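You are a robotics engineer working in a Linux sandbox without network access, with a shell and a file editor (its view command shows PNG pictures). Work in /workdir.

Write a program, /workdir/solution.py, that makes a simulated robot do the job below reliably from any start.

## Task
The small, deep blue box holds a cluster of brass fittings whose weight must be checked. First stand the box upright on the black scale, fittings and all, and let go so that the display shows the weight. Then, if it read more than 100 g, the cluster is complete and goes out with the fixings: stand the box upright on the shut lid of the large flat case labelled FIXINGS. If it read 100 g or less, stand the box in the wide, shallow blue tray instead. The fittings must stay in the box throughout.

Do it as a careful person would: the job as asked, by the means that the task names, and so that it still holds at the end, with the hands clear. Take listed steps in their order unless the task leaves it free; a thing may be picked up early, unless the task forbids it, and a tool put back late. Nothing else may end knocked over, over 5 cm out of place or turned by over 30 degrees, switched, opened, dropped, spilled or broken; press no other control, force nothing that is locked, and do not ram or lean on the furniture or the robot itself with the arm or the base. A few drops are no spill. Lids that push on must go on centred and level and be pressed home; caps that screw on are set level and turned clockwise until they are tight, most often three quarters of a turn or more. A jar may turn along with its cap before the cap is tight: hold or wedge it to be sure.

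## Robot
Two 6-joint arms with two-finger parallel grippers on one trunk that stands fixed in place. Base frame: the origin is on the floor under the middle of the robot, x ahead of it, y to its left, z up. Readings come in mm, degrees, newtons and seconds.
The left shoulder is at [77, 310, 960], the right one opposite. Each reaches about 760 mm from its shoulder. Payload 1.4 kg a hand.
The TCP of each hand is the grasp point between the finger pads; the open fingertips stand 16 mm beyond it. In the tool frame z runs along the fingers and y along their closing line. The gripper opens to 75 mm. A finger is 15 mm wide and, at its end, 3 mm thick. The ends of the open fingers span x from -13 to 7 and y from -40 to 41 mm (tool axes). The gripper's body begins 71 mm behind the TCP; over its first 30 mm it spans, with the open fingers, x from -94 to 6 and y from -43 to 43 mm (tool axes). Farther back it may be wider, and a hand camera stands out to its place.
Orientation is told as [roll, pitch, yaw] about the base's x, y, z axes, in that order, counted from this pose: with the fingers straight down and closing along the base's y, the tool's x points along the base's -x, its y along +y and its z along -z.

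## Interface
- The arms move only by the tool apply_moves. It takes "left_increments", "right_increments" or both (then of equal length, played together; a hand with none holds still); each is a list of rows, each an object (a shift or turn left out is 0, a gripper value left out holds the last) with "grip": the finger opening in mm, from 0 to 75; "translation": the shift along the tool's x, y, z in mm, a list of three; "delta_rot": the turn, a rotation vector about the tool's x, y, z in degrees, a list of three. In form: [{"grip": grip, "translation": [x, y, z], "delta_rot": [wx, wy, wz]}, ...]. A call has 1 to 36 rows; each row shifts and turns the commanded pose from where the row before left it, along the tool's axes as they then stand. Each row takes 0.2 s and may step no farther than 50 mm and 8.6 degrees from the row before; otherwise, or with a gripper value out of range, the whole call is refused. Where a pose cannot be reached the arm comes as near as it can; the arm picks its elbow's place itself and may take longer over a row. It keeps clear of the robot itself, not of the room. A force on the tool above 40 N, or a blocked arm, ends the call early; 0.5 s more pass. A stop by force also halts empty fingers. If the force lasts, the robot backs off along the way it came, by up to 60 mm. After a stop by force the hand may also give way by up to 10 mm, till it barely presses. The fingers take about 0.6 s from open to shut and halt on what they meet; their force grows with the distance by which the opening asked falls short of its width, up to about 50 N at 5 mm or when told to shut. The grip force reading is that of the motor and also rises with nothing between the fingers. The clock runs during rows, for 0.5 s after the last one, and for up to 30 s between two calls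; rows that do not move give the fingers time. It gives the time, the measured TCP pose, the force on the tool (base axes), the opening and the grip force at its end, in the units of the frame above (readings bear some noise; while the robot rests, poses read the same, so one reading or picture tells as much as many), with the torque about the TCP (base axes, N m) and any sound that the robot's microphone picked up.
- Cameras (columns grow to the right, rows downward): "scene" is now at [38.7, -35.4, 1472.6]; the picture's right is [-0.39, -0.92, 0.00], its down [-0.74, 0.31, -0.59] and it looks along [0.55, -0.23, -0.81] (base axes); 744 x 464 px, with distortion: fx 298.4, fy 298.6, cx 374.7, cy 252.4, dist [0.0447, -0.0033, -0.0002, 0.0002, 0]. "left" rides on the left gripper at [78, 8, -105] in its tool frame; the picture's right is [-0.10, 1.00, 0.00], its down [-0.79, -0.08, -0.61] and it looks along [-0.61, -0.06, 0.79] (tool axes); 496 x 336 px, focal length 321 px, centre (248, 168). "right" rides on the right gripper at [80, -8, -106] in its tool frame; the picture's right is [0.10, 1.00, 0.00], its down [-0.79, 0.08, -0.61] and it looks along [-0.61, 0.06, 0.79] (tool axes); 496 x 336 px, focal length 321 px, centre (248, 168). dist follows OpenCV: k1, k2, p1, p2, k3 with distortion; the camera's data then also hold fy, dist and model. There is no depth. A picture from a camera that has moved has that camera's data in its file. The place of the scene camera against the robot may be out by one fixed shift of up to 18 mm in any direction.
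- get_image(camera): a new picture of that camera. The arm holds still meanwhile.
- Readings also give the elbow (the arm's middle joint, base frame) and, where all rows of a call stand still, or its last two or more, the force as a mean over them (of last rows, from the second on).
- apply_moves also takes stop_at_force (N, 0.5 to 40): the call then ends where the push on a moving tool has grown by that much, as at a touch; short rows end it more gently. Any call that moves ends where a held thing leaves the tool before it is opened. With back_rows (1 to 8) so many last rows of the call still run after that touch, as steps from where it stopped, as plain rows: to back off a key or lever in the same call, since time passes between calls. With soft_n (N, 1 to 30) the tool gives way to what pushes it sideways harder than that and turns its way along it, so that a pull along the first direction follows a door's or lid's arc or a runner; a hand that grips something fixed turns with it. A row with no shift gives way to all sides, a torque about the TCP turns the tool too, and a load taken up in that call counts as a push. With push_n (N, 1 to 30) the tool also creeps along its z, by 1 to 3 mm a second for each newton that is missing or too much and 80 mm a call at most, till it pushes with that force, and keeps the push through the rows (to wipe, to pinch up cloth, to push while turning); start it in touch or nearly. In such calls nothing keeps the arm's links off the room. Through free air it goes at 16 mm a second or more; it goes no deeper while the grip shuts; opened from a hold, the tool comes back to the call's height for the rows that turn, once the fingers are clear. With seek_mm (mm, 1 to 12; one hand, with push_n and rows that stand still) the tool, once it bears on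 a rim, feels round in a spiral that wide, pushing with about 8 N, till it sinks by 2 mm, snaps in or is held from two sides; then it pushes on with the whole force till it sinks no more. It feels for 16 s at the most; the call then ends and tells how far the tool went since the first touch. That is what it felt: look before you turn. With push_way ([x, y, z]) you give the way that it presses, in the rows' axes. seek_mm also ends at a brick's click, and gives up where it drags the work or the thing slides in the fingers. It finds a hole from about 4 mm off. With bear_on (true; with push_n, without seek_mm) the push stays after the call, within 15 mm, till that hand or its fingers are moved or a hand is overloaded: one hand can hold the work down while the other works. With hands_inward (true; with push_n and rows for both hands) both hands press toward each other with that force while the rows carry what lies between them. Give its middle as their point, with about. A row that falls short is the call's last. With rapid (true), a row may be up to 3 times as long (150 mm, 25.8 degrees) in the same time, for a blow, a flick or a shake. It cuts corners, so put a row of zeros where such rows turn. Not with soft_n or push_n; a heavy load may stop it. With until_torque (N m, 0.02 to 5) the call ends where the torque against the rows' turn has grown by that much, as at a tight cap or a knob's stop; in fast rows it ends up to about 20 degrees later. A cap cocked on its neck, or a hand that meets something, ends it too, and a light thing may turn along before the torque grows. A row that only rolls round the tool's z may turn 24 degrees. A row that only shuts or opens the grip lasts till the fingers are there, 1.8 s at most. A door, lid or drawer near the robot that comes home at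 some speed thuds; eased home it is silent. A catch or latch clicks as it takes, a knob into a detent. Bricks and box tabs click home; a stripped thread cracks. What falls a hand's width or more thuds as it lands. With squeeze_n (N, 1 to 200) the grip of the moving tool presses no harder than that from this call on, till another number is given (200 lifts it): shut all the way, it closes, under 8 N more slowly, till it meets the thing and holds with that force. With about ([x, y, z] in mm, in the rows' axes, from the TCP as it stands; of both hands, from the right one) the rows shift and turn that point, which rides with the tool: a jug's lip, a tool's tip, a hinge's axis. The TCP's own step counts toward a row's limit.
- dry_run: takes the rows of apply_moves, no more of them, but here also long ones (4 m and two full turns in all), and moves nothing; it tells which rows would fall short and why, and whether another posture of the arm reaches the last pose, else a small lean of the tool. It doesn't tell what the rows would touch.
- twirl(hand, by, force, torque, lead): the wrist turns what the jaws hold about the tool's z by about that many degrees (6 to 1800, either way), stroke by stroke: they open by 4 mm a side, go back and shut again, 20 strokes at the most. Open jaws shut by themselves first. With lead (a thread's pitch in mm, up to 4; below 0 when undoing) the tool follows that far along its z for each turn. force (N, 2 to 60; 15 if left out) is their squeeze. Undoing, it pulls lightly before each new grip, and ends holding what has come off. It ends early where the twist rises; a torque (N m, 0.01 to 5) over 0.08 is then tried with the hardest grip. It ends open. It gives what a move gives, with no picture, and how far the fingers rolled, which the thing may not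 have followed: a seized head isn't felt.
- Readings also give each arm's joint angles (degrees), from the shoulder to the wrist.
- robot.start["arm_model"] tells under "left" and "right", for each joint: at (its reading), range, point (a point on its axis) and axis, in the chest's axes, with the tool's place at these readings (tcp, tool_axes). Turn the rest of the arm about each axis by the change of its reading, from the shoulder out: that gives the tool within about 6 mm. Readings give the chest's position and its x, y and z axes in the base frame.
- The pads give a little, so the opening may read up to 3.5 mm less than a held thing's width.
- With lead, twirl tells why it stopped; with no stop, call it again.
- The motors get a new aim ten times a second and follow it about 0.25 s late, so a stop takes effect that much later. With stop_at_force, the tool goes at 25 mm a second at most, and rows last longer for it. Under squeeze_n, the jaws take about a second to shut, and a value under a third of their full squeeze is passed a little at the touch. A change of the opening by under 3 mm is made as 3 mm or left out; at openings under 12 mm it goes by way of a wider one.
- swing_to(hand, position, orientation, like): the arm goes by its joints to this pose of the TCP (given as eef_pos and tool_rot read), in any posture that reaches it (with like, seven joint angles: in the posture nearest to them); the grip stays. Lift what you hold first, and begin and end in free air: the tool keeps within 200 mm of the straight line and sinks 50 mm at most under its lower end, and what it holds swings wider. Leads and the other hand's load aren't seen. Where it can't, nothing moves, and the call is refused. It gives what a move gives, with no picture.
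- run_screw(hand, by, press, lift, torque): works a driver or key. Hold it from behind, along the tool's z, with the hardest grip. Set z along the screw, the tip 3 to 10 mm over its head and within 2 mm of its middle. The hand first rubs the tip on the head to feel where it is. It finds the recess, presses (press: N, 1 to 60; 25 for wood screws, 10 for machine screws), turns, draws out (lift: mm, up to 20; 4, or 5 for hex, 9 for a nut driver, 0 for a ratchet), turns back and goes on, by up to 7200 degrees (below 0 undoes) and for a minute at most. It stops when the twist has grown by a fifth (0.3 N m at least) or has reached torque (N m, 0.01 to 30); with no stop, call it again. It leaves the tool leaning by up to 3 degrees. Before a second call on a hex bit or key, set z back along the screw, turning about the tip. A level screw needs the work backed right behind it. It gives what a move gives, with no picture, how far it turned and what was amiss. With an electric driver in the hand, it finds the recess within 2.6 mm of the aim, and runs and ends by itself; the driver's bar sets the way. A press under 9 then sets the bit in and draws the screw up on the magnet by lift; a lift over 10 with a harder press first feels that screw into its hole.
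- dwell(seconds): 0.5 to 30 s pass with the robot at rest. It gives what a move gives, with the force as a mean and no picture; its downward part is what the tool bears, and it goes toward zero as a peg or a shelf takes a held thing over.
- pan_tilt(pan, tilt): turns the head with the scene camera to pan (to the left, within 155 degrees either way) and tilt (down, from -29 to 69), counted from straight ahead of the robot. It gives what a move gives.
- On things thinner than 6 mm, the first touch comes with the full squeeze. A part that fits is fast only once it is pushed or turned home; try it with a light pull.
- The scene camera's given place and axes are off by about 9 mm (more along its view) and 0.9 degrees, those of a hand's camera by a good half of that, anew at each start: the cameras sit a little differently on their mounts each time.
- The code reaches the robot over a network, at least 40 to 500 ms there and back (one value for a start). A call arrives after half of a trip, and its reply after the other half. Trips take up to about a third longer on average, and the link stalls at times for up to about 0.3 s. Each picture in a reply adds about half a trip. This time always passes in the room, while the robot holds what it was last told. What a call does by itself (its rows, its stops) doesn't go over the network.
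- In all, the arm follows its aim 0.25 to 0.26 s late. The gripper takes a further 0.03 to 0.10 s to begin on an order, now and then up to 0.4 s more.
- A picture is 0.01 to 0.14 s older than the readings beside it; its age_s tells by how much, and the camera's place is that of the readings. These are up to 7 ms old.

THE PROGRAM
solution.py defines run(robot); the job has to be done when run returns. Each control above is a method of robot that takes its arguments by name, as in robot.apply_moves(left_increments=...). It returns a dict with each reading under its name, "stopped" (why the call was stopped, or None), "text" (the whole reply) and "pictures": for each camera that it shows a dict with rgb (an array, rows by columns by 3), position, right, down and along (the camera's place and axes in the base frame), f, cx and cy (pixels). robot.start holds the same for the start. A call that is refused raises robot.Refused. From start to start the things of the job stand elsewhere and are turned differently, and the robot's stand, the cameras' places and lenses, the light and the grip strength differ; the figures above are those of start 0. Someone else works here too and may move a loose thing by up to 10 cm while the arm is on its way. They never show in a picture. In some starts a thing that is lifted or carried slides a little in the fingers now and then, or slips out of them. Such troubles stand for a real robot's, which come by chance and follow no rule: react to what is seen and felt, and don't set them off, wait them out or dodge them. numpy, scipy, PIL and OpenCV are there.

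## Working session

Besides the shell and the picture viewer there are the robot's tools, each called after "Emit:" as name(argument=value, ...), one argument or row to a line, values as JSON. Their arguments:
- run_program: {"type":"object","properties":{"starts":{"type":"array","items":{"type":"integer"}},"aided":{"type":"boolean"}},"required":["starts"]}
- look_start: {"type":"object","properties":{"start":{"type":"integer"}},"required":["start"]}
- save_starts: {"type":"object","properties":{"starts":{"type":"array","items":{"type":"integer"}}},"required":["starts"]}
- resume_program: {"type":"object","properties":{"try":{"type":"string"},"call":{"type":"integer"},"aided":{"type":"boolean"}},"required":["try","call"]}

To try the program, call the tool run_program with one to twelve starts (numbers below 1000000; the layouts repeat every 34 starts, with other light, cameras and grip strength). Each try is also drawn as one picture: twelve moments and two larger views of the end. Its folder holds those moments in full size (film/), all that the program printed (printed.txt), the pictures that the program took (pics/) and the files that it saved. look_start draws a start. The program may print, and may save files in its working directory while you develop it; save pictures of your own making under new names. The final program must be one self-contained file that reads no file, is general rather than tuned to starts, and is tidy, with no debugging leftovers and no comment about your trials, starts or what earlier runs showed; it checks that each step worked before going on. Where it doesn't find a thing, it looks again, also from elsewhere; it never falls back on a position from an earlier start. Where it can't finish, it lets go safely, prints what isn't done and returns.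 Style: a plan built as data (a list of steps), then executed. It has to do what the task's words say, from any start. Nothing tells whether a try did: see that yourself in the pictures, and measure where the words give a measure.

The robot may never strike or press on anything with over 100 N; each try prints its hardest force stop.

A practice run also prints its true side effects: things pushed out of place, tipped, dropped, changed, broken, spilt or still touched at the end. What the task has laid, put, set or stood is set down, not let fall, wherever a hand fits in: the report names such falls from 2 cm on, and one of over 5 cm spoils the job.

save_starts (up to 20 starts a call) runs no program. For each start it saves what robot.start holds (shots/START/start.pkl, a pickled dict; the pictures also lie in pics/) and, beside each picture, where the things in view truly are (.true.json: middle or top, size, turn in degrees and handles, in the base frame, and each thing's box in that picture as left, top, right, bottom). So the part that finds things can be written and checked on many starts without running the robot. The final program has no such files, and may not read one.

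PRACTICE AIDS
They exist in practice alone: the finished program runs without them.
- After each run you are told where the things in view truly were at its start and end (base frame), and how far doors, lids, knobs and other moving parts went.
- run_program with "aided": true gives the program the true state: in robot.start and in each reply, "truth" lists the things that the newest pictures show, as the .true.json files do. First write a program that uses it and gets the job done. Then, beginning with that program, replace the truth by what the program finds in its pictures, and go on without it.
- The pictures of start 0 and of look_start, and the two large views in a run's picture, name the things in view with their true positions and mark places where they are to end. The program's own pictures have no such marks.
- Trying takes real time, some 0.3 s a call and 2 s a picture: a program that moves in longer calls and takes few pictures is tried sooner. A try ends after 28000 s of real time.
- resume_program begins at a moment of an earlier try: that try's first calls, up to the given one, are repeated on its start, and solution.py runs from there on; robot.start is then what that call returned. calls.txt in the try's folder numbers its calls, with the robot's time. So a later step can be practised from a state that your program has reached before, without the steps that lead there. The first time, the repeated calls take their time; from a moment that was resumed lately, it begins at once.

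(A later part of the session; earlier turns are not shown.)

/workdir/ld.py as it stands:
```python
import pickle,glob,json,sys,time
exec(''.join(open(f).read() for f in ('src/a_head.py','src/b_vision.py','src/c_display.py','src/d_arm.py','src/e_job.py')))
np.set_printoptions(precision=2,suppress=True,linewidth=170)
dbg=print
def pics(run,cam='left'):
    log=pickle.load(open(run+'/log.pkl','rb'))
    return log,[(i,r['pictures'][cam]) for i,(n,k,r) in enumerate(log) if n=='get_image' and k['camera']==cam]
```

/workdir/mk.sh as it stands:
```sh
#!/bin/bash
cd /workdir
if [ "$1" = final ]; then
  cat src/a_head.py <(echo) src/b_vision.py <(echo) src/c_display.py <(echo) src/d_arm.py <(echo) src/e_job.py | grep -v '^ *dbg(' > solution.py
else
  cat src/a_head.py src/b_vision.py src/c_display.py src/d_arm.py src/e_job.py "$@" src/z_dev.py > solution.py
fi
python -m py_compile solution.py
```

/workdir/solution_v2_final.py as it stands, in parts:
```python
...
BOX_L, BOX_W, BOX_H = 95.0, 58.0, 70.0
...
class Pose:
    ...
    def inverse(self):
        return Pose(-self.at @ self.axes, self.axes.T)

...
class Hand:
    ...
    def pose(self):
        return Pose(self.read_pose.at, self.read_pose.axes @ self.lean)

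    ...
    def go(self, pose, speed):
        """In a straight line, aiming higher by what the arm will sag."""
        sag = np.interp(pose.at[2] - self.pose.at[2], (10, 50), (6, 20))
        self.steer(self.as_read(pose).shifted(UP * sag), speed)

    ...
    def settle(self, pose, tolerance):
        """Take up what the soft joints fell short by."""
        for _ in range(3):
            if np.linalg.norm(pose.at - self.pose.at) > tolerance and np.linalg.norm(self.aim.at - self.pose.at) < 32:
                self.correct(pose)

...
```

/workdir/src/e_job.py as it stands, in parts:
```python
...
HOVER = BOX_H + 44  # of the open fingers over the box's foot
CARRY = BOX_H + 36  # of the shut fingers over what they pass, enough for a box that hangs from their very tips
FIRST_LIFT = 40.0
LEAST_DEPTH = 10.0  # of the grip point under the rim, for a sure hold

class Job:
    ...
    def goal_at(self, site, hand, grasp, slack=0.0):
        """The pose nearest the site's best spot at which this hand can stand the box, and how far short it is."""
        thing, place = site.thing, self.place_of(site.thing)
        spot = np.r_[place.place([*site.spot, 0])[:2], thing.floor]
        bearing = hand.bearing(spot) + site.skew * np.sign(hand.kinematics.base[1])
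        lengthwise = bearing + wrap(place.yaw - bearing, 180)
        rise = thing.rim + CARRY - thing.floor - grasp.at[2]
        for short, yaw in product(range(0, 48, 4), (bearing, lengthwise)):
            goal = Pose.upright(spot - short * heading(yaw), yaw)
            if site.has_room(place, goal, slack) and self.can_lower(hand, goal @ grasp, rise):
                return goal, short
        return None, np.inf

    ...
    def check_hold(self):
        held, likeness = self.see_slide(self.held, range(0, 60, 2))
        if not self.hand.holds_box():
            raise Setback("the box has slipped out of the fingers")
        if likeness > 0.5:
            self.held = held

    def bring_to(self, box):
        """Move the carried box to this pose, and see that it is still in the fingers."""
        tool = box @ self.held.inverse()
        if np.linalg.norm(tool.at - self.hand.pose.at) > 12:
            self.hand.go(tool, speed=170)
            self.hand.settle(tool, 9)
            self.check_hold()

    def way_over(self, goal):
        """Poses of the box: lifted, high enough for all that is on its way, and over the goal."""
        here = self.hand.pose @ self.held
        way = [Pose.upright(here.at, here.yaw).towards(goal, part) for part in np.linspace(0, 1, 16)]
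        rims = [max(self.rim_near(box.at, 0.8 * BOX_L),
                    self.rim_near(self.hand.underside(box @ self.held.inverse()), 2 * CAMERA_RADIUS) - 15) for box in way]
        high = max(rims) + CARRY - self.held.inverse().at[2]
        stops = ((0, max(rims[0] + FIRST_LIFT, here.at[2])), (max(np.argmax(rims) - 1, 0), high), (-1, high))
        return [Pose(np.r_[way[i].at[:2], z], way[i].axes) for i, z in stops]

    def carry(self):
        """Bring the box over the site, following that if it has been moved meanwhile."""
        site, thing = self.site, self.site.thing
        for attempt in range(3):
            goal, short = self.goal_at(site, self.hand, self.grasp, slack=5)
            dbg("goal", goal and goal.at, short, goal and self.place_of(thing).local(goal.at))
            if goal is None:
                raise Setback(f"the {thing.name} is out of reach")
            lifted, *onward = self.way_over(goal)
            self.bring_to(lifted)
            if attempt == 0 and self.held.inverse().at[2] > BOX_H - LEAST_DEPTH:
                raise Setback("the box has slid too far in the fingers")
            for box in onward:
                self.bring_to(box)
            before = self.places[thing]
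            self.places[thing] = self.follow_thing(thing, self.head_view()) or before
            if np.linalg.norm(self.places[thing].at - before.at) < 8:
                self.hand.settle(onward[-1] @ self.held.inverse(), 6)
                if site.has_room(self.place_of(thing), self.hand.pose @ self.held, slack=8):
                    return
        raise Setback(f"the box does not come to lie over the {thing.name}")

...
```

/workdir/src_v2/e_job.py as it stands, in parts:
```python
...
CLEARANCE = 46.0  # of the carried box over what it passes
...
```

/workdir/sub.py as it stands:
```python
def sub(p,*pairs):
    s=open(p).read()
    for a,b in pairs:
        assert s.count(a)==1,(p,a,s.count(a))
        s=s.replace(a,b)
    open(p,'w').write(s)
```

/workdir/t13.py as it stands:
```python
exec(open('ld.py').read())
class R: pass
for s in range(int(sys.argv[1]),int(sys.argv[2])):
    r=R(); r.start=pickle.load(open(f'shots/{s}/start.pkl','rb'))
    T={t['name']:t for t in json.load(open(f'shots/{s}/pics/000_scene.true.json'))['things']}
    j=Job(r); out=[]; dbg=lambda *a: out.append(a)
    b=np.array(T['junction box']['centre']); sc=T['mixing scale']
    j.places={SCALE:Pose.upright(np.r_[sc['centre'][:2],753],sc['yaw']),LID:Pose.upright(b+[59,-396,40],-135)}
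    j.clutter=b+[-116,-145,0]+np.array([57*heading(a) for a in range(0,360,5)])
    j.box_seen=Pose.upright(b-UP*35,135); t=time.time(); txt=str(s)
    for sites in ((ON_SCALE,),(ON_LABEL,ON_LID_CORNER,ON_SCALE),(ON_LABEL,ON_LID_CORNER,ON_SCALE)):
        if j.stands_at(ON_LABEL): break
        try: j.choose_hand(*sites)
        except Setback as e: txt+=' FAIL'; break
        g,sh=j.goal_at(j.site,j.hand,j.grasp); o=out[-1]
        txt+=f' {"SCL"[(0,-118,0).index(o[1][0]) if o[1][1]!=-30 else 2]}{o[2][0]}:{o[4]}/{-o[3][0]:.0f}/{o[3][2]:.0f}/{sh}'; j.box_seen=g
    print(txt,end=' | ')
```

```bash
cd /workdir && rm -rf src_v3 && cp -r src src_v3 && python3 - <<'E'
from sub import sub
sub('src/e_job.py',
("""CARRY = BOX_H + 36  # of the shut fingers over what they pass, enough for a box that hangs from their very tips
FIRST_LIFT = 40.0
""","""CLEARANCE = 42.0  # of the carried box over what it passes: room to slide in the fingers, yet not far to fall
"""),
("rise = thing.rim + CARRY - thing.floor - grasp.at[2]","rise = thing.rim + CLEARANCE - thing.floor"),
("high = max(rims) + CARRY - self.held.inverse().at[2]","high = max(rims) + CLEARANCE"),
("max(rims[0] + FIRST_LIFT, here.at[2])","max(rims[0] + CLEARANCE, here.at[2])"),
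('''    def bring_to(self, box):
        """Move the carried box to this pose, and see that it is still in the fingers."""
        tool = box @ self.held.inverse()
        if np.linalg.norm(tool.at - self.hand.pose.at) > 12:
            self.hand.go(tool, speed=170)
            self.hand.settle(tool, 9)
            self.check_hold()
''','''    def bring_to(self, box, moves=2):
        """Move the carried box to this pose and see how it is held; a further move makes up for a slide."""
        for _ in range(moves):
            tool = box @ self.held.inverse()
            if np.linalg.norm(tool.at - self.hand.pose.at) > 14:
                self.hand.go(tool, speed=170)
                self.hand.settle(tool, 9)
                self.check_hold()
'''),
("self.bring_to(lifted)","self.bring_to(lifted, moves=1)"),
)
E
./mk.sh && time python3 t13.py 0 34 2>&1 | cut -c1-170 | tail -40
```

```text
0 Sl:36/-0/32/0 Cl:50/-0/32/0 Lr:28/-0/32/0 | 1 Sl:20/-0/32/0 Ll:50/12/32/0 | 2 Sl:50/-0/32/0 Cl:50/-0/32/0 Lr:28/-0/32/0 | 3 Sl:36/-0/32/0 Cl:50/-0/32/0 Lr:36/-0/32/0 | 
real	0m21.860s
user	0m21.887s
sys	0m0.078s
```

```bash
cd /workdir && python3 t13.py 0 34 2>&1 | tr '|' '\n'
```

```text
0 Sl:36/-0/32/0 Cl:50/-0/32/0 Lr:28/-0/32/0 
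 1 Sl:20/-0/32/0 Ll:50/12/32/0 
 2 Sl:50/-0/32/0 Cl:50/-0/32/0 Lr:28/-0/32/0 
 3 Sl:36/-0/32/0 Cl:50/-0/32/0 Lr:36/-0/32/0 
 4 Sl:50/-0/32/0 Ll:60/12/46/20 
 5 Sl:36/-0/32/0 Cl:60/12/46/4 Lr:43/-0/32/0 
 6 Sl:36/-0/32/0 Cl:50/-0/32/0 Lr:36/-0/32/0 
 7 Sl:36/-0/32/0 Cl:50/-0/32/0 Lr:43/-0/32/0 
 8 Sl:28/-0/32/0 Ll:60/12/32/20 
 9 Sl:43/-0/32/0 Cl:60/12/32/0 Lr:43/-0/32/0 
 10 Sl:20/-0/32/0 Ll:50/12/32/0 
 11 Sl:43/-0/32/0 Ll:60/12/32/20 
 12 Sl:36/-0/32/0 Ll:60/12/39/20 
 13 Sl:36/-0/32/0 Cl:50/-0/32/0 Lr:36/-0/32/0 
 14 Sl:43/-0/32/0 Cl:50/-0/32/0 Lr:36/-0/32/0 
 15 Sl:28/-0/32/0 Ll:50/12/32/0 
 16 Sl:50/12/32/0 Cl:63/12/46/0 Lr:55/-0/39/0 
 17 Sl:50/-0/32/0 Cl:63/12/53/4 Lr:55/-0/39/0 
 18 Sl:20/-0/32/0 Ll:60/12/39/20 
 19 Sl:43/-0/32/0 Cl:63/-0/46/0 Lr:36/-0/32/0 
 20 Sl:28/-0/32/0 Ll:60/12/39/20 
 21 Sl:36/-0/32/0 Ll:60/12/39/20 
 22 Sl:43/-0/32/0 Cl:60/12/46/4 Lr:43/-0/32/0 
 23 Sl:28/-0/32/0 Ll:60/12/39/20 
 24 Sl:36/-0/32/0 Ll:50/12/32/0 
 25 Sl:28/-0/32/0 Ll:50/12/32/0 
 26 Sl:43/-0/32/0 Ll:50/12/32/0 
 27 Sl:43/-0/32/0 Cl:50/-0/32/0 Lr:28/-0/32/0 
 28 Sl:50/-0/32/0 Cl:60/12/39/0 Lr:43/-0/32/0 
 29 Sl:36/-0/32/0 Ll:50/12/32/0 
 30 Sl:36/-0/32/0 Ll:60/12/39/20 
 31 Sl:28/-0/32/0 Cl:60/12/46/0 Lr:36/-0/32/0 
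 32 Sl:43/-0/32/0 Cl:50/-0/32/0 Lr:36/-0/32/0 
 33 Sl:50/-0/32/0 Ll:60/12/39/20 
 
```

```bash
cd /workdir && cat runs/016_start101/printed.txt | cut -c1-150; cut -c1-170 runs/016_start101/calls.txt | sed -n 15,75p
```

```text
Setback: the left arm was stopped: stopped in row 5 (left hand): the held thing left the tool; the commanded pose is now the measured one.
Setback: the left arm was stopped: stopped in row 5 (left hand): the held thing left the tool; the commanded pose is now the measured one.
Setback: the left arm was stopped: stopped in row 5 (left hand): the held thing left the tool; the commanded pose is now the measured one.
Setback: the box has slipped out of the fingers.
Setback: the left arm was stopped: stopped in row 1 (left hand): the held thing left the tool; the commanded pose is now the measured one.
Setback: the left arm was stopped: stopped in row 5 (left hand): the held thing left the tool; the commanded pose is now the measured one.
The scale reads 130 g.
Done.
15 24.3 s get_image
16 26.0 s apply_moves
17 26.9 s apply_moves
18 29.3 s apply_moves
19 30.6 s dwell
20 30.9 s get_image
21 32.9 s apply_moves
22 34.8 s apply_moves
23 37.0 s apply_moves
24 38.6 s apply_moves
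25 43.4 s apply_moves
26 44.6 s pan_tilt
27 44.9 s get_image
28 50.9 s apply_moves
29 52.2 s dwell
30 52.5 s get_image
31 55.3 s apply_moves
32 56.5 s dwell
33 56.8 s get_image
34 58.4 s apply_moves
35 59.4 s apply_moves
36 61.7 s apply_moves
37 63.0 s dwell
38 63.3 s get_image
39 65.4 s apply_moves
40 67.3 s apply_moves
41 68.9 s apply_moves
42 71.1 s apply_moves
43 72.3 s apply_moves
44 76.9 s apply_moves
45 78.2 s pan_tilt
46 78.5 s get_image
47 84.7 s apply_moves
48 86.0 s dwell
49 86.3 s get_image
50 89.1 s apply_moves
51 90.4 s dwell
52 90.7 s get_image
53 92.3 s apply_moves
54 93.3 s apply_moves
55 95.4 s apply_moves
56 96.4 s apply_moves
57 97.7 s dwell
58 98.0 s get_image
59 100.0 s apply_moves
60 102.4 s apply_moves
61 104.6 s apply_moves
62 106.4 s apply_moves
63 111.0 s apply_moves
64 112.3 s pan_tilt
65 112.5 s get_image
66 118.8 s apply_moves
67 120.0 s dwell
68 120.3 s get_image
69 123.2 s apply_moves
70 124.4 s dwell
71 124.7 s get_image
72 126.3 s apply_moves
73 127.2 s apply_moves
74 129.4 s apply_moves
75 130.4 s apply_moves
```

Emit:
run_program(
  starts=[112,113,114,115,116,117,118,119,120,121,122,123],
)

```text
start 112: the program ran to its end; ended at 184 s after 113 calls; force stops 0; side effects: none; picture: runs/020_start112/film.png
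truly, at the start (base frame, mm): junction box middle [480.0, 170.0, 770.0], turned 135.0 degrees; mixing scale middle [619.0, 272.0, 744.0], turned 139.0 degrees; organizer lid middle [539.0, -226.0, 799.0], turned to -0.0 degrees (shut 0.0, open 110.0); abrasive disc middle [272.0, -67.0, 766.0], turned 135.0 degrees; organizer latch middle [368.0, -156.0, 794.0], turned to -0.0 degrees (shut 0.0, open 70.0); abrasive disc carton middle [255.0, -92.0, 750.0], turned -135.0 degrees; masking tape roll middle [364.0, 25.0, 759.0], turned 135.0 degrees; brass elbow middle [460.0, 187.0, 746.0], turned 135.0 degrees; brass tee middle [492.0, 157.0, 746.0], turned 135.0 degrees; wire nut middle [407.0, -251.0, 751.0], turned -177.0 degrees; corner bracket middle [463.0, -194.0, 759.0], turned 149.0 degrees; corner bracket middle [506.0, -152.0, 759.0], turned 164.0 degrees; driver bit middle [562.0, -95.0, 742.0], turned 135.0 degrees; screw organizer middle [539.0, -228.0, 766.0], turned -135.0 degrees; driver bit middle [604.0, -53.0, 742.0], turned 135.0 degrees
truly, at the end (base frame, mm): junction box middle [518.0, -214.0, 845.0], turned 131.0 degrees; mixing scale middle [619.0, 272.0, 744.0], turned 139.0 degrees; organizer lid middle [539.0, -226.0, 799.0], turned to -0.0 degrees (shut 0.0, open 110.0); wire nut middle [477.0, -407.0, 751.0], turned -179.0 degrees; wire nut middle [407.0, -251.0, 751.0], turned -177.0 degrees; wire nut middle [520.0, -364.0, 751.0], turned 140.0 degrees
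truly, parts that move: organizer lid turns from 0 (shut) to 110 (open) degrees: -0 at the start, -0 to -0 on the way, -0 at the end; organizer latch turns from 0 (shut) to 70 (open) degrees: -0 at the start, -0 to -0 on the way, -0 at the end; mixing scale tare button slides from 0 (shut) to 2 (open) mm: -0 at the start, -0 to -0 on the way, -0 at the end
Setback: the left arm was stopped: stopped in row 4 (left hand): the held thing left the tool; the commanded pose is now the measured one.
The scale reads 130 g.
Done.

start 113: the program ran to its end; ended at 119 s after 87 calls; force stops 0; side effects: none; picture: runs/020_start113/film.png
truly, at the start (base frame, mm): junction box middle [551.0, 170.0, 770.0], turned 135.0 degrees; mixing scale middle [677.0, 277.0, 744.0], turned -38.0 degrees; organizer lid middle [610.0, -226.0, 799.0], turned to -0.0 degrees (shut 0.0, open 110.0); abrasive disc middle [343.0, -67.0, 766.0], turned 135.0 degrees; organizer latch middle [439.0, -156.0, 794.0], turned to -0.0 degrees (shut 0.0, open 70.0); abrasive disc carton middle [325.0, -92.0, 750.0], turned -135.0 degrees; masking tape roll middle [435.0, 25.0, 759.0], turned 135.0 degrees; wire nut middle [477.0, -251.0, 751.0], turned -177.0 degrees; corner bracket middle [534.0, -194.0, 759.0], turned 149.0 degrees; corner bracket middle [576.0, -152.0, 759.0], turned 164.0 degrees; screw organizer middle [609.0, -228.0, 766.0], turned -135.0 degrees; wire nut middle [590.0, -364.0, 751.0], turned 140.0 degrees; wire nut middle [548.0, -407.0, 751.0], turned -179.0 degrees; driver bit middle [675.0, -53.0, 742.0], turned 135.0 degrees
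truly, at the end (base frame, mm): junction box middle [582.0, -191.0, 845.0], turned 138.0 degrees; mixing scale middle [677.0, 277.0, 744.0], turned -38.0 degrees; organizer lid middle [610.0, -226.0, 799.0], turned to -0.0 degrees (shut 0.0, open 110.0)
truly, parts that move: organizer lid turns from 0 (shut) to 110 (open) degrees: -0 at the start, -0 to -0 on the way, -0 at the end; organizer latch turns from 0 (shut) to 70 (open) degrees: -0 at the start, -0 to -0 on the way, -0 at the end; mixing scale tare button slides from 0 (shut) to 2 (open) mm: -0 at the start, -0 to -0 on the way, -0 at the end
The scale reads 130 g.
Done.

start 114: the program ran to its end; ended at 140 s after 93 calls; force stops 0; side effects: none; picture: runs/020_start114/film.png
truly, at the start (base frame, mm): junction box middle [516.0, 135.0, 770.0], turned 135.0 degrees; mixing scale middle [675.0, 200.0, 744.0], turned 50.0 degrees; organizer lid middle [575.0, -261.0, 799.0], turned to -0.0 degrees (shut 0.0, open 110.0); abrasive disc middle [308.0, -103.0, 766.0], turned 135.0 degrees; abrasive disc carton middle [290.0, -127.0, 750.0], turned -135.0 degrees; organizer latch middle [403.0, -191.0, 794.0], turned to -0.0 degrees (shut 0.0, open 70.0); masking tape roll middle [400.0, -11.0, 759.0], turned 135.0 degrees; wire nut middle [442.0, -286.0, 751.0], turned -177.0 degrees; corner bracket middle [499.0, -230.0, 759.0], turned 149.0 degrees; brass tee middle [527.0, 121.0, 746.0], turned 135.0 degrees; screw organizer middle [574.0, -263.0, 766.0], turned -135.0 degrees
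truly, at the end (base frame, mm): junction box middle [546.0, -229.0, 845.0], turned 133.0 degrees; mixing scale middle [675.0, 200.0, 744.0], turned 50.0 degrees; organizer lid middle [575.0, -261.0, 799.0], turned to -0.0 degrees (shut 0.0, open 110.0); wire nut middle [513.0, -442.0, 751.0], turned -179.0 degrees; wire nut middle [442.0, -286.0, 751.0], turned -177.0 degrees
truly, parts that move: organizer lid turns from 0 (shut) to 110 (open) degrees: -0 at the start, -0 to -0 on the way, -0 at the end; organizer latch turns from 0 (shut) to 70 (open) degrees: -0 at the start, -0 to -0 on the way, -0 at the end; mixing scale tare button slides from 0 (shut) to 2 (open) mm: -0 at the start, -0 to -0 on the way, -0 at the end
The scale reads 130 g.
Done.

start 115: the program ran to its end; ended at 217 s after 159 calls; force stops 0; side effects: none; picture: runs/020_start115/film.png
truly, at the start (base frame, mm): junction box middle [516.0, 135.0, 770.0], turned 135.0 degrees; mixing scale middle [649.0, 216.0, 744.0], turned -122.0 degrees; organizer lid middle [575.0, -261.0, 799.0], turned to -0.0 degrees (shut 0.0, open 110.0); abrasive disc middle [308.0, -103.0, 766.0], turned 135.0 degrees; organizer latch middle [403.0, -191.0, 794.0], turned to -0.0 degrees (shut 0.0, open 70.0); abrasive disc carton middle [290.0, -127.0, 750.0], turned -135.0 degrees; masking tape roll middle [400.0, -11.0, 759.0], turned 135.0 degrees; wire nut middle [442.0, -286.0, 751.0], turned -177.0 degrees; corner bracket middle [541.0, -187.0, 759.0], turned 164.0 degrees; brass tee middle [527.0, 121.0, 746.0], turned 135.0 degrees; driver bit middle [597.0, -130.0, 742.0], turned 135.0 degrees; mixing scale tare button middle [547.0, 215.0, 754.0], slid to -0.0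 (shut 0.0, open 2.0); screw organizer middle [574.0, -263.0, 766.0], turned -135.0 degrees; driver bit middle [640.0, -88.0, 742.0], turned 135.0 degrees; corner bracket middle [612.0, -343.0, 759.0], turned 142.0 degrees
truly, at the end (base frame, mm): junction box middle [573.0, -238.0, 845.0], turned -171.0 degrees; mixing scale middle [649.0, 216.0, 744.0], turned -122.0 degrees; organizer lid middle [575.0, -261.0, 799.0], turned to -0.0 degrees (shut 0.0, open 110.0); organizer latch middle [404.0, -191.0, 794.0], turned to -0.0 degrees (shut 0.0, open 70.0)
truly, parts that move: organizer lid turns from 0 (shut) to 110 (open) degrees: -0 at the start, -0 to -0 on the way, -0 at the end; organizer latch turns from 0 (shut) to 70 (open) degrees: -0 at the start, -0 to -0 on the way, -0 at the end; mixing scale tare button slides from 0 (shut) to 2 (open) mm: -0 at the start, -0 to -0 on the way, -0 at the end
The scale reads 130 g.
Setback: the box has slid too far in the fingers.
Done.

start 116: the program ran to its end; ended at 116 s after 88 calls; force stops 0; side effects: none; picture: runs/020_start116/film.png
truly, at the start (base frame, mm): junction box middle [516.0, 135.0, 770.0], turned 135.0 degrees; mixing scale middle [687.0, 206.0, 744.0], turned -130.0 degrees; organizer lid middle [575.0, -261.0, 799.0], turned to -0.0 degrees (shut 0.0, open 110.0); abrasive disc middle [308.0, -103.0, 766.0], turned 135.0 degrees; abrasive disc carton middle [290.0, -127.0, 750.0], turned -135.0 degrees; organizer latch middle [403.0, -191.0, 794.0], turned to -0.0 degrees (shut 0.0, open 70.0); masking tape roll middle [400.0, -11.0, 759.0], turned 135.0 degrees; wire nut middle [442.0, -286.0, 751.0], turned -177.0 degrees; brass elbow middle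 [495.0, 152.0, 746.0], turned 135.0 degrees; brass tee middle [527.0, 121.0, 746.0], turned 135.0 degrees
truly, at the end (base frame, mm): junction box middle [543.0, -235.0, 845.0], turned 132.0 degrees; mixing scale middle [687.0, 206.0, 744.0], turned -130.0 degrees; organizer lid middle [575.0, -261.0, 799.0], turned to -0.0 degrees (shut 0.0, open 110.0); wire nut middle [513.0, -442.0, 751.0], turned -179.0 degrees
truly, parts that move: organizer lid turns from 0 (shut) to 110 (open) degrees: -0 at the start, -0 to -0 on the way, -0 at the end; organizer latch turns from 0 (shut) to 70 (open) degrees: -0 at the start, -0 to -0 on the way, -0 at the end; mixing scale tare button slides from 0 (shut) to 2 (open) mm: -0 at the start, -0 to -0 on the way, -0 at the end
The scale reads 130 g.
Done.

start 117: the program ran to its end; ended at 150 s after 100 calls; force stops 0; side effects: none; picture: runs/020_start117/film.png
truly, at the start (base frame, mm): junction box middle [480.0, 170.0, 770.0], turned 135.0 degrees; mixing scale middle [626.0, 259.0, 744.0], turned -52.0 degrees; organizer lid middle [539.0, -226.0, 799.0], turned to -0.0 degrees (shut 0.0, open 110.0); organizer latch middle [368.0, -156.0, 794.0], turned to -0.0 degrees (shut 0.0, open 70.0); abrasive disc middle [272.0, -67.0, 766.0], turned 135.0 degrees; abrasive disc carton middle [255.0, -92.0, 750.0], turned -135.0 degrees; masking tape roll middle [364.0, 25.0, 759.0], turned 135.0 degrees; wire nut middle [407.0, -251.0, 751.0], turned -177.0 degrees; corner bracket middle [463.0, -194.0, 759.0], turned 149.0 degrees; corner bracket middle [506.0, -152.0, 759.0], turned 164.0 degrees; driver bit middle [562.0, -95.0, 742.0], turned 135.0 degrees; screw organizer middle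 [539.0, -228.0, 766.0], turned -135.0 degrees; driver bit middle [604.0, -53.0, 742.0], turned 135.0 degrees; brass tee middle [492.0, 157.0, 746.0], turned 135.0 degrees; brass elbow middle [460.0, 187.0, 746.0], turned 135.0 degrees; wire nut middle [520.0, -364.0, 751.0], turned 140.0 degrees
truly, at the end (base frame, mm): junction box middle [510.0, -225.0, 845.0], turned 132.0 degrees; mixing scale middle [626.0, 259.0, 744.0], turned -52.0 degrees; organizer lid middle [539.0, -226.0, 799.0], turned to -0.0 degrees (shut 0.0, open 110.0); wire nut middle [477.0, -407.0, 751.0], turned -179.0 degrees; wire nut middle [407.0, -251.0, 751.0], turned -177.0 degrees; wire nut middle [520.0, -364.0, 751.0], turned 140.0 degrees
truly, parts that move: organizer lid turns from 0 (shut) to 110 (open) degrees: -0 at the start, -0 to -0 on the way, -0 at the end; organizer latch turns from 0 (shut) to 70 (open) degrees: -0 at the start, -0 to -0 on the way, -0 at the end; mixing scale tare button slides from 0 (shut) to 2 (open) mm: -0 at the start, -0 to -0 on the way, -0 at the end
The scale reads 130 g.
Done.

start 118: the program ran to its end; ended at 167 s after 126 calls; force stops 0; side effects: none; picture: runs/020_start118/film.png
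truly, at the start (base frame, mm): junction box middle [586.0, 135.0, 770.0], turned 135.0 degrees; mixing scale middle [754.0, 218.0, 744.0], turned 32.0 degrees; organizer lid middle [645.0, -261.0, 799.0], turned to -0.0 degrees (shut 0.0, open 110.0); abrasive disc middle [378.0, -103.0, 766.0], turned 135.0 degrees; abrasive disc carton middle [361.0, -127.0, 750.0], turned -135.0 degrees; organizer latch middle [474.0, -191.0, 794.0], turned to -0.0 degrees (shut 0.0, open 70.0); masking tape roll middle [470.0, -11.0, 759.0], turned 135.0 degrees; wire nut middle [513.0, -286.0, 751.0], turned -177.0 degrees; corner bracket middle [612.0, -187.0, 759.0], turned 164.0 degrees; screw organizer middle [645.0, -263.0, 766.0], turned -135.0 degrees
truly, at the end (base frame, mm): junction box middle [643.0, -239.0, 845.0], turned -173.0 degrees; mixing scale middle [754.0, 218.0, 744.0], turned 32.0 degrees; organizer lid middle [645.0, -261.0, 799.0], turned to -0.0 degrees (shut 0.0, open 110.0)
truly, parts that move: organizer lid turns from 0 (shut) to 110 (open) degrees: -0 at the start, -0 to -0 on the way, -0 at the end; organizer latch turns from 0 (shut) to 70 (open) degrees: -0 at the start, -0 to -0 on the way, -0 at the end; mixing scale tare button slides from 0 (shut) to 2 (open) mm: -0 at the start, -0 to -0 on the way, -0 at the end
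The scale reads 130 g.
Done.

start 119: the program ran to its end; ended at 172 s after 131 calls; force stops 0; side effects: none; picture: runs/020_start119/film.png
truly, at the start (base frame, mm): junction box middle [586.0, 135.0, 770.0], turned 135.0 degrees; mixing scale middle [721.0, 276.0, 744.0], turned -136.0 degrees; organizer lid middle [645.0, -261.0, 799.0], turned to -0.0 degrees (shut 0.0, open 110.0); abrasive disc middle [378.0, -103.0, 766.0], turned 135.0 degrees; abrasive disc carton middle [361.0, -127.0, 750.0], turned -135.0 degrees; organizer latch middle [474.0, -191.0, 794.0], turned to -0.0 degrees (shut 0.0, open 70.0); masking tape roll middle [470.0, -11.0, 759.0], turned 135.0 degrees; wire nut middle [513.0, -286.0, 751.0], turned -177.0 degrees; corner bracket middle [612.0, -187.0, 759.0], turned 164.0 degrees; screw organizer middle [645.0, -263.0, 766.0], turned -135.0 degrees
truly, at the end (base frame, mm): junction box middle [637.0, -233.0, 845.0], turned -175.0 degrees; mixing scale middle [721.0, 276.0, 744.0], turned -136.0 degrees; organizer lid middle [645.0, -261.0, 799.0], turned to -0.0 degrees (shut 0.0, open 110.0)
truly, parts that move: organizer lid turns from 0 (shut) to 110 (open) degrees: -0 at the start, -0 to -0 on the way, -0 at the end; organizer latch turns from 0 (shut) to 70 (open) degrees: -0 at the start, -0 to -0 on the way, -0 at the end; mixing scale tare button slides from 0 (shut) to 2 (open) mm: -0 at the start, -0 to -0 on the way, -0 at the end
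The scale reads 130 g.
Done.

start 120: the program ran to its end; ended at 222 s after 134 calls; force stops 0; side effects: none; picture: runs/020_start120/film.png
truly, at the start (base frame, mm): junction box middle [480.0, 99.0, 770.0], turned 135.0 degrees; mixing scale middle [617.0, 199.0, 744.0], turned 61.0 degrees; organizer lid middle [539.0, -297.0, 799.0], turned to -0.0 degrees (shut 0.0, open 110.0); abrasive disc middle [272.0, -138.0, 766.0], turned 135.0 degrees; organizer latch middle [368.0, -227.0, 794.0], turned to -0.0 degrees (shut 0.0, open 70.0); masking tape roll middle [364.0, -46.0, 759.0], turned 135.0 degrees; abrasive disc carton middle [255.0, -163.0, 750.0], turned -135.0 degrees; corner bracket middle [463.0, -265.0, 759.0], turned 149.0 degrees; wire nut middle [407.0, -322.0, 751.0], turned -177.0 degrees; driver bit middle [562.0, -166.0, 742.0], turned 135.0 degrees; brass tee middle [492.0, 86.0, 746.0], turned 135.0 degrees; brass elbow middle [460.0, 117.0, 746.0], turned 135.0 degrees; screw organizer middle [539.0, -298.0, 766.0], turned -135.0 degrees; driver bit middle [604.0, -123.0, 742.0], turned 135.0 degrees; corner bracket middle [576.0, -378.0, 759.0], turned 142.0 degrees
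truly, at the end (base frame, mm): junction box middle [525.0, -279.0, 845.0], turned -179.0 degrees; mixing scale middle [617.0, 199.0, 744.0], turned 61.0 degrees; organizer lid middle [539.0, -297.0, 799.0], turned to -0.0 degrees (shut 0.0, open 110.0); wire nut middle [407.0, -322.0, 751.0], turned -177.0 degrees; wire nut middle [520.0, -435.0, 751.0], turned 140.0 degrees; organizer latch middle [368.0, -227.0, 794.0], turned to -0.0 degrees (shut 0.0, open 70.0)
truly, parts that move: organizer lid turns from 0 (shut) to 110 (open) degrees: -0 at the start, -0 to -0 on the way, -0 at the end; organizer latch turns from 0 (shut) to 70 (open) degrees: -0 at the start, -0 to -0 on the way, -0 at the end; mixing scale tare button slides from 0 (shut) to 2 (open) mm: -0 at the start, -0 to -0 on the way, -0 at the end
The scale reads 130 g.
Done.

start 121: the program ran to its end; ended at 312 s after 177 calls; force stops 0; side effects: none; picture: runs/020_start121/film.png
truly, at the start (base frame, mm): junction box middle [516.0, 64.0, 770.0], turned 135.0 degrees; mixing scale middle [682.0, 127.0, 744.0], turned 63.0 degrees; organizer lid middle [575.0, -332.0, 799.0], turned to -0.0 degrees (shut 0.0, open 110.0); organizer latch middle [403.0, -262.0, 794.0], turned to -0.0 degrees (shut 0.0, open 70.0); abrasive disc middle [308.0, -173.0, 766.0], turned 135.0 degrees; abrasive disc carton middle [290.0, -198.0, 750.0], turned -135.0 degrees; masking tape roll middle [400.0, -81.0, 759.0], turned 135.0 degrees; wire nut middle [442.0, -357.0, 751.0], turned -177.0 degrees; corner bracket middle [499.0, -301.0, 759.0], turned 149.0 degrees; corner bracket middle [541.0, -258.0, 759.0], turned 164.0 degrees; driver bit middle [597.0, -201.0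, 742.0], turned 135.0 degrees; screw organizer middle [574.0, -334.0, 766.0], turned -135.0 degrees; driver bit middle [640.0, -159.0, 742.0], turned 135.0 degrees; brass tee middle [527.0, 51.0, 746.0], turned 135.0 degrees; brass elbow middle [495.0, 81.0, 746.0], turned 135.0 degrees; wire nut middle [555.0, -470.0, 751.0], turned 140.0 degrees
truly, at the end (base frame, mm): junction box middle [561.0, -308.0, 845.0], turned 179.0 degrees; mixing scale middle [682.0, 127.0, 744.0], turned 63.0 degrees; organizer lid middle [575.0, -332.0, 799.0], turned to -0.0 degrees (shut 0.0, open 110.0); wire nut middle [442.0, -357.0, 751.0], turned -177.0 degrees; organizer latch middle [403.0, -262.0, 794.0], turned to -0.0 degrees (shut 0.0, open 70.0); wire nut middle [555.0, -470.0, 751.0], turned 140.0 degrees
truly, parts that move: organizer lid turns from 0 (shut) to 110 (open) degrees: -0 at the start, -0 to -0 on the way, -0 at the end; organizer latch turns from 0 (shut) to 70 (open) degrees: -0 at the start, -0 to -0 on the way, -0 at the end; mixing scale tare button slides from 0 (shut) to 2 (open) mm: -0 at the start, -0 to -0 on the way, -0 at the end
The scale reads 130 g.
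Setback: the left arm was stopped: stopped in row 5 (left hand): the held thing left the tool; the commanded pose is now the measured one.
Setback: the box has slid too far in the fingers.
Done.

start 122: the program ran to its end; ended at 149 s after 90 calls; force stops 0; side effects: none; picture: runs/020_start122/film.png
truly, at the start (base frame, mm): junction box middle [480.0, 99.0, 770.0], turned 135.0 degrees; mixing scale middle [621.0, 175.0, 744.0], turned 134.0 degrees; organizer lid middle [539.0, -297.0, 799.0], turned to -0.0 degrees (shut 0.0, open 110.0); abrasive disc middle [272.0, -138.0, 766.0], turned 135.0 degrees; organizer latch middle [368.0, -227.0, 794.0], turned to -0.0 degrees (shut 0.0, open 70.0); abrasive disc carton middle [255.0, -163.0, 750.0], turned -135.0 degrees; masking tape roll middle [364.0, -46.0, 759.0], turned 135.0 degrees; wire nut middle [407.0, -322.0, 751.0], turned -177.0 degrees; corner bracket middle [506.0, -223.0, 759.0], turned 164.0 degrees; driver bit middle [562.0, -166.0, 742.0], turned 135.0 degrees; screw organizer middle [539.0, -298.0, 766.0], turned -135.0 degrees; brass tee middle [492.0, 86.0, 746.0], turned 135.0 degrees; brass elbow middle [460.0, 117.0, 746.0], turned 135.0 degrees; driver bit middle [604.0, -123.0, 742.0], turned 135.0 degrees; wire nut middle [520.0, -435.0, 751.0], turned 140.0 degrees; corner bracket middle [576.0, -378.0, 759.0], turned 142.0 degrees
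truly, at the end (base frame, mm): junction box middle [527.0, -266.0, 845.0], turned 128.0 degrees; mixing scale middle [621.0, 175.0, 744.0], turned 134.0 degrees; organizer lid middle [539.0, -297.0, 799.0], turned to -0.0 degrees (shut 0.0, open 110.0); wire nut middle [407.0, -322.0, 751.0], turned -177.0 degrees; wire nut middle [520.0, -435.0, 751.0], turned 140.0 degrees; organizer latch middle [368.0, -227.0, 794.0], turned to -0.0 degrees (shut 0.0, open 70.0)
truly, parts that move: organizer lid turns from 0 (shut) to 110 (open) degrees: -0 at the start, -0 to -0 on the way, -0 at the end; organizer latch turns from 0 (shut) to 70 (open) degrees: -0 at the start, -0 to -0 on the way, -0 at the end; mixing scale tare button slides from 0 (shut) to 2 (open) mm: -0 at the start, -0 to -0 on the way, -0 at the end
The scale reads 130 g.
Done.

start 123: the program ran to its end; ended at 183 s after 133 calls; force stops 0; side effects: none; picture: runs/020_start123/film.png
truly, at the start (base frame, mm): junction box middle [480.0, 99.0, 770.0], turned 135.0 degrees; mixing scale middle [646.0, 184.0, 744.0], turned -37.0 degrees; organizer lid middle [539.0, -297.0, 799.0], turned to -0.0 degrees (shut 0.0, open 110.0); abrasive disc middle [272.0, -138.0, 766.0], turned 135.0 degrees; organizer latch middle [368.0, -227.0, 794.0], turned to -0.0 degrees (shut 0.0, open 70.0); abrasive disc carton middle [255.0, -163.0, 750.0], turned -135.0 degrees; masking tape roll middle [364.0, -46.0, 759.0], turned 135.0 degrees; wire nut middle [407.0, -322.0, 751.0], turned -177.0 degrees; corner bracket middle [463.0, -265.0, 759.0], turned 149.0 degrees; corner bracket middle [506.0, -223.0, 759.0], turned 164.0 degrees; driver bit middle [562.0, -166.0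, 742.0], turned 135.0 degrees; screw organizer middle [539.0, -298.0, 766.0], turned -135.0 degrees; brass tee middle [492.0, 86.0, 746.0], turned 135.0 degrees; brass elbow middle [460.0, 117.0, 746.0], turned 135.0 degrees; driver bit middle [604.0, -123.0, 742.0], turned 135.0 degrees; wire nut middle [520.0, -435.0, 751.0], turned 140.0 degrees
truly, at the end (base frame, mm): junction box middle [533.0, -278.0, 845.0], turned -178.0 degrees; mixing scale middle [646.0, 184.0, 744.0], turned -37.0 degrees; organizer lid middle [539.0, -297.0, 799.0], turned to -0.0 degrees (shut 0.0, open 110.0); wire nut middle [407.0, -322.0, 751.0], turned -177.0 degrees; wire nut middle [520.0, -435.0, 751.0], turned 140.0 degrees; organizer latch middle [368.0, -227.0, 794.0], turned to -0.0 degrees (shut 0.0, open 70.0)
truly, parts that move: organizer lid turns from 0 (shut) to 110 (open) degrees: -0 at the start, -0 to -0 on the way, -0 at the end; organizer latch turns from 0 (shut) to 70 (open) degrees: -0 at the start, -0 to -0 on the way, -0 at the end; mixing scale tare button slides from 0 (shut) to 2 (open) mm: -0 at the start, -0 to -0 on the way, -0 at the end
The scale reads 130 g.
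Done.
```

```bash
cd /workdir && ls runs/016_start101/pics | grep png | tr '\n' ' '; python3 - <<'E'
from PIL import Image
import glob
fs=sorted(glob.glob('runs/016_start101/pics/*left.png'))
print(len(fs))
ims=[Image.open(f) for f in fs[2:22]]
W,H=248,168
out=Image.new('RGB',(W*5,H*4))
from PIL import ImageDraw
for i,(im,f) in enumerate(zip(ims,fs[2:22])):
    t=im.resize((W,H)); ImageDraw.Draw(t).text((2,2),f.split('/')[-1],fill=(255,255,0)); out.paste(t,((i%5)*W,(i//5)*H))
out.save('v/s101.png')
E
```

```text
000_left.png 000_right.png 000_scene.png 005_right.png 007_left.png 009_scene.png 013_left.png 014_scene.png 017_left.png 023_left.png 033_scene.png 037_left.png 041_left.png 047_left.png 057_scene.png 061_left.png 065_left.png 072_left.png 081_scene.png 085_left.png 088_left.png 095_left.png 100_left.png 107_scene.png 110_left.png 114_left.png 121_left.png 129_scene.png 132_left.png 136_left.png 142_left.png 147_left.png 151_left.png 155_left.png 156_scene.png 173_left.png 177_left.png 180_scene.png 182_scene.png 185_left.png 188_left.png 194_left.png 198_left.png 202_left.png 205_left.png 206_scene.png 222_scene.png 32
```

View /workdir/v/s101.png

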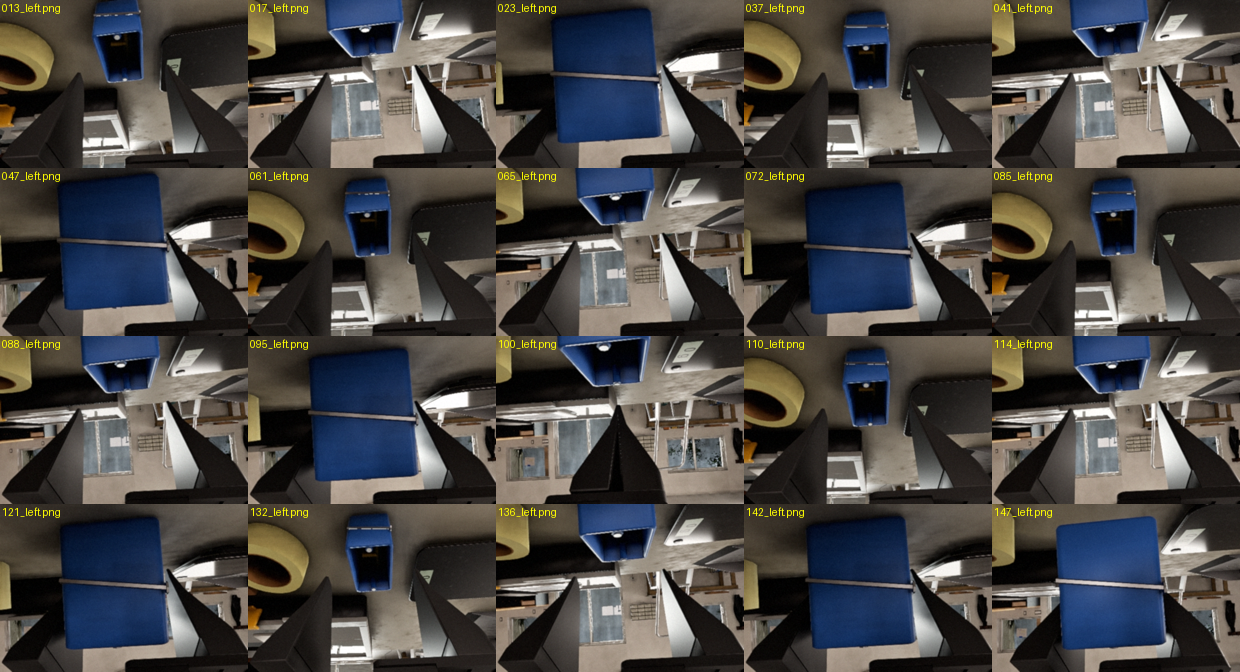

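```bash
cd /workdir && cat > solution.py <<'E'
def run(robot):
    s = robot.start
    print(s["left_grip_width"], s["left_grasp_force"], s["left_eef_pos"], s["left_contact_force"])
    for i in range(6):
        r = robot.apply_moves(left_increments=[{"translation": [0, 0, -8]}, {}])
        print(r["left_grip_width"], r["left_grasp_force"], r["left_eef_pos"], r["left_contact_force"], r["stopped"])
E
sed -n 76,125p runs/016_start101/calls.txt | tr '\n' ';'
```

```text
76 131.7 s dwell;77 132.0 s get_image;78 133.6 s apply_moves;79 135.4 s apply_moves;80 136.7 s dwell;81 136.9 s get_image;82 138.1 s apply_moves;83 140.3 s apply_moves;84 141.9 s apply_moves;85 146.4 s apply_moves;86 147.7 s pan_tilt;87 148.0 s get_image;88 154.2 s apply_moves;89 155.5 s dwell;90 155.7 s get_image;91 158.6 s apply_moves;92 159.8 s dwell;93 160.1 s get_image;94 161.7 s apply_moves;95 162.7 s apply_moves;96 165.1 s apply_moves;97 166.1 s apply_moves;98 167.4 s dwell;99 167.7 s get_image;100 169.3 s apply_moves;101 171.6 s apply_moves;102 173.8 s apply_moves;103 175.4 s apply_moves;104 180.0 s apply_moves;105 181.2 s pan_tilt;106 181.5 s get_image;107 187.6 s apply_moves;108 188.9 s dwell;109 189.2 s get_image;110 192.0 s apply_moves;111 193.3 s dwell;112 193.5 s get_image;113 195.1 s apply_moves;114 196.1 s apply_moves;115 198.3 s apply_moves;116 199.2 s apply_moves;117 200.5 s dwell;118 200.8 s get_image;119 202.9 s apply_moves;120 204.5 s apply_moves;121 205.7 s dwell;122 206.0 s get_image;123 207.3 s apply_moves;124 208.6 s apply_moves;125 209.9 s dwell;
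```

Emit:
resume_program(
  try="016_start101",
  call=39,
)

```text
start 101: the program ran to its end; ended at 73 s after 6 calls; force stops 0; side effects: jbox is still touched; picture: runs/021_start101/film.png
truly, at the start (base frame, mm): junction box middle [516.0, 135.0, 770.0], turned 135.0 degrees; mixing scale middle [705.0, 196.0, 744.0], turned -42.0 degrees; organizer lid middle [575.0, -261.0, 799.0], turned to -0.0 degrees (shut 0.0, open 110.0); abrasive disc middle [308.0, -103.0, 766.0], turned 135.0 degrees; organizer latch middle [403.0, -191.0, 794.0], turned to -0.0 degrees (shut 0.0, open 70.0); abrasive disc carton middle [290.0, -127.0, 750.0], turned -135.0 degrees; masking tape roll middle [400.0, -11.0, 759.0], turned 135.0 degrees; wire nut middle [442.0, -286.0, 751.0], turned -177.0 degrees; corner bracket middle [499.0, -230.0, 759.0], turned 149.0 degrees; corner bracket middle [541.0, -187.0, 759.0], turned 164.0 degrees; driver bit middle [597.0, -130.0, 742.0], turned 135.0 degrees; screw organizer middle [574.0, -263.0, 766.0], turned -135.0 degrees; driver bit middle [640.0, -88.0, 742.0], turned 135.0 degrees; brass tee middle [527.0, 121.0, 746.0], turned 135.0 degrees; brass elbow middle [495.0, 152.0, 746.0], turned 135.0 degrees; wire nut middle [555.0, -400.0, 751.0], turned 140.0 degrees
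truly, at the end (base frame, mm): junction box middle [484.0, 153.0, 770.0], turned 140.0 degrees; mixing scale middle [705.0, 196.0, 744.0], turned -42.0 degrees; organizer lid middle [575.0, -261.0, 799.0], turned to -0.0 degrees (shut 0.0, open 110.0); masking tape roll middle [400.0, -11.0, 759.0], turned 135.0 degrees; mixing scale tare button middle [688.0, 95.0, 754.0], slid to -0.0 (shut 0.0, open 2.0); driver bit middle [640.0, -88.0, 742.0], turned 135.0 degrees; driver bit middle [597.0, -130.0, 742.0], turned 135.0 degrees; abrasive disc middle [308.0, -103.0, 766.0], turned 135.0 degrees; abrasive disc carton middle [290.0, -127.0, 750.0], turned -135.0 degrees; corner bracket middle [541.0, -187.0, 759.0], turned 164.0 degrees; organizer latch middle [403.0, -191.0, 794.0], turned to -0.0 degrees (shut 0.0, open 70.0); corner bracket middle [499.0, -230.0, 759.0], turned 149.0 degrees; wire nut middle [442.0, -286.0, 751.0], turned -177.0 degrees; screw organizer middle [574.0, -263.0, 766.0], turned -135.0 degrees; parts tray middle [827.0, 417.0, 752.0], turned -135.0 degrees; wire nut middle [555.0, -400.0, 751.0], turned 140.0 degrees
truly, parts that move: organizer lid turns from 0 (shut) to 110 (open) degrees: -0 at the start, -0 to -0 on the way, -0 at the end; organizer latch turns from 0 (shut) to 70 (open) degrees: -0 at the start, -0 to -0 on the way, -0 at the end; mixing scale tare button slides from 0 (shut) to 2 (open) mm: -0 at the start, -0 to -0 on the way, -0 at the end
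57.2 54.4 [517.7, 130.2, 769.1] [-1.1, 0.3, 2.1]
57.2 54.1 [516.0, 132.0, 769.7] [4.0, -0.4, -1.4] None
57.2 54.4 [506.6, 136.4, 770.2] [3.7, -1.4, -3.0] None
57.2 54.7 [498.3, 140.6, 771.7] [4.0, -1.8, -4.2] None
57.2 54.6 [494.2, 145.1, 776.7] [2.6, -1.3, -2.6] None
57.2 54.6 [489.8, 150.4, 782.2] [3.1, -1.5, -2.5] None
57.2 55.0 [486.8, 152.4, 791.1] [3.0, -0.8, -2.9] None
```

```bash
cd /workdir && ./mk.sh && cat src/z_dev.py && cat moved.py && cat t29.py && cat sn.py && cat summ.py
```

```text
import pickle as _pickle
_run = run
_snaps = []
def _flat(p): return (p.at, p.axes)
def _hook(job_class):
    slide0, box0, pic0 = job_class.see_slide, job_class.see_box, Hand.picture
    def picture(s):
        s.last = pic0(s); return s.last
    def snap(kind, job, given, got, lean, extra):
        h = job.hand; v = h.last; log = job.robot.log
        t = [x for x in log[-1][2].get('truth', []) if x['name'] == 'junction box']
        _snaps.append(dict(kind=kind, call=len(log) - 1, cam=_flat(v.pose), M=v.matrix, given=_flat(given), got=got and _flat(got), read=_flat(h.read_pose), lean=lean, hidden=h.hidden(),
                           truth=t and t[0], width=h.reading('grip_width'), extra=extra, side=h.side, grasp=job.grasp and _flat(job.grasp)))
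    def see_slide(s, held, *a, **k):
        r = slide0(s, held, *a, **k); snap('slide', s, held, r[0], s.hand.lean, r[1]); return r
    def see_box(s, guess, *a, **k):
        lean, r = s.hand.lean, (None, None)
        try: r = box0(s, guess, *a, **k)
        finally: snap('box', s, guess, r[0], lean, (r[1], s.hand.lean_spread, k))
        return r
    job_class.see_slide, job_class.see_box, Hand.picture = see_slide, see_box, picture
_hook(Job)
class _Proxy:
    def __init__(s, r): s._r = r; s.start = r.start; s.Refused = r.Refused; s.log = [('start', {}, r.start)]
    def __getattr__(s, n):
        f = getattr(s._r, n)
        def g(**k):
            out = f(**k); s.log.append((n, k, out)); return out
        return g
def run(robot):
    import builtins, io
    p = _Proxy(robot); buf = io.StringIO()
    globals()['dbg'] = lambda *a: builtins.print(len(p.log) - 1, *a, file=buf)
    np.set_printoptions(precision=1, suppress=True, linewidth=170)
    _snaps.clear()
    try: _run(p)
    finally:
        _pickle.dump(p.log, open('log.pkl', 'wb')); open('dbg.txt', 'w').write(buf.getvalue()); _pickle.dump(_snaps, open('shots.pkl', 'wb'))
import pickle,glob,numpy as np,sys
n=0
for f in sorted(glob.glob(f'runs/{sys.argv[1]}/log.pkl')):
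    log=pickle.load(open(f,'rb')); T={}; out=[]; gripped=False
    for i,(nm,k,r) in enumerate(log):
        if not isinstance(r,dict): continue
        if any(abs(r.get(s+'_grip_width',75)-58)<4 for s in ('left','right')): gripped=True
        for x in r.get('truth',[]):
            name=x['name']
            if name in ('wire nut','corner bracket','driver bit') or 'brass' in name or (name=='junction box' and gripped): continue
            if name in T and np.linalg.norm(np.array(x['centre'])-T[name])>5: out.append((i,name,T[name].tolist(),x['centre']))
            T[name]=np.array(x['centre'])
    n+=1
    if out: print(f,out[:3])
print(n)
exec(open('sn.py').read())
S=[s for s in load(sys.argv[1]) if s['kind']=='box']
ims=[]
for s in S:
    if len(sys.argv)==2 or s['name'] in sys.argv[2:]:
        got=s['got'] and Pose(s['tool'].at,s['read'].axes@s['extra'][0]).inverse()@s['got']
        ims.append(draw(s['view'],[s['tool'].inverse()@s['given'],got],s['name']))
cv2.imwrite('v/s1.png',grid(ims[:6],3))
exec(open('snaps.py').read())
def load(pat):
    out=[]
    for f in sorted(glob.glob(f'runs/{pat}/shots.pkl')):
        log=pickle.load(open(f[:-9]+'log.pkl','rb'))
        for s in pickle.load(open(f,'rb')):
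            s['view']=View(np.asarray(log[s['call']][2]['pictures'][s['side']]['rgb']),Pose(*s['cam']),s['M'],np.zeros(5))
            for k in ('given','got','read','grasp'): s[k]=s[k] and Pose(*s[k])
            s['tool']=Pose(s['read'].at,s['read'].axes@s['lean']); s['name']=f[5:-10].replace('_start','/')+':%d'%s['call']
            out.append(s)
    return out
import pickle,sys,glob,re,numpy as np
def loc(p,c,yaw):
    a=np.radians(yaw); d=np.array(p[:2])-c[:2]; return np.round([d[0]*np.cos(a)+d[1]*np.sin(a),-d[0]*np.sin(a)+d[1]*np.cos(a)]).astype(int)
for f in sorted(glob.glob(f'runs/{sys.argv[1]}/dbg.txt'),key=lambda f:int(re.search(r'start(\d+)',f)[1])):
    d=open(f).read(); log=pickle.load(open(f[:-7]+'log.pkl','rb')); T={}; track=[]; moved=[]
    for i,(n,k,r) in enumerate(log):
        for x in r.get('truth',[]):
            if x['name'] in('mixing scale','organizer lid','masking tape roll') and x['name'] in T and np.linalg.norm(np.array(x['centre'])-T[x['name']]['centre'])>2: moved.append((i,x['name'],x['centre']))
            T[x['name']]=x
            if x['name']=='junction box': track.append((i,x['centre'],x['tilt']))
    fl=lambda p:[float(x) for x in re.findall(p,d)]
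    txt=f"{f[5:-8]:14} cal {min(fl(r'calibrate .*] (.*)')):.2f} sh {min(fl(r'share (\S+)')):.2f} lk {min(fl(r'slide \S+ (\S+)')):.2f} sc {max(fl(r'\d scale (\S+)')):.2f} lid {max(fl(r'\d lid (\S+)')):.2f} reads {re.findall(r'read (\S+)',d)} short {d.count('FELL')} sb {d.count('SETBACK')}"
    if track:
        on=[c for i,c,t in track if c[2]==788 and t==0]
        txt+=f" scale@{on and loc(on[0],T['mixing scale']['centre'],T['mixing scale']['yaw'])} lid@{loc(track[-1][1],T['organizer lid']['centre'],-135)} maxtilt {max(t for _,_,t in track)}"
    print(txt.replace("'",""),moved or '')
```

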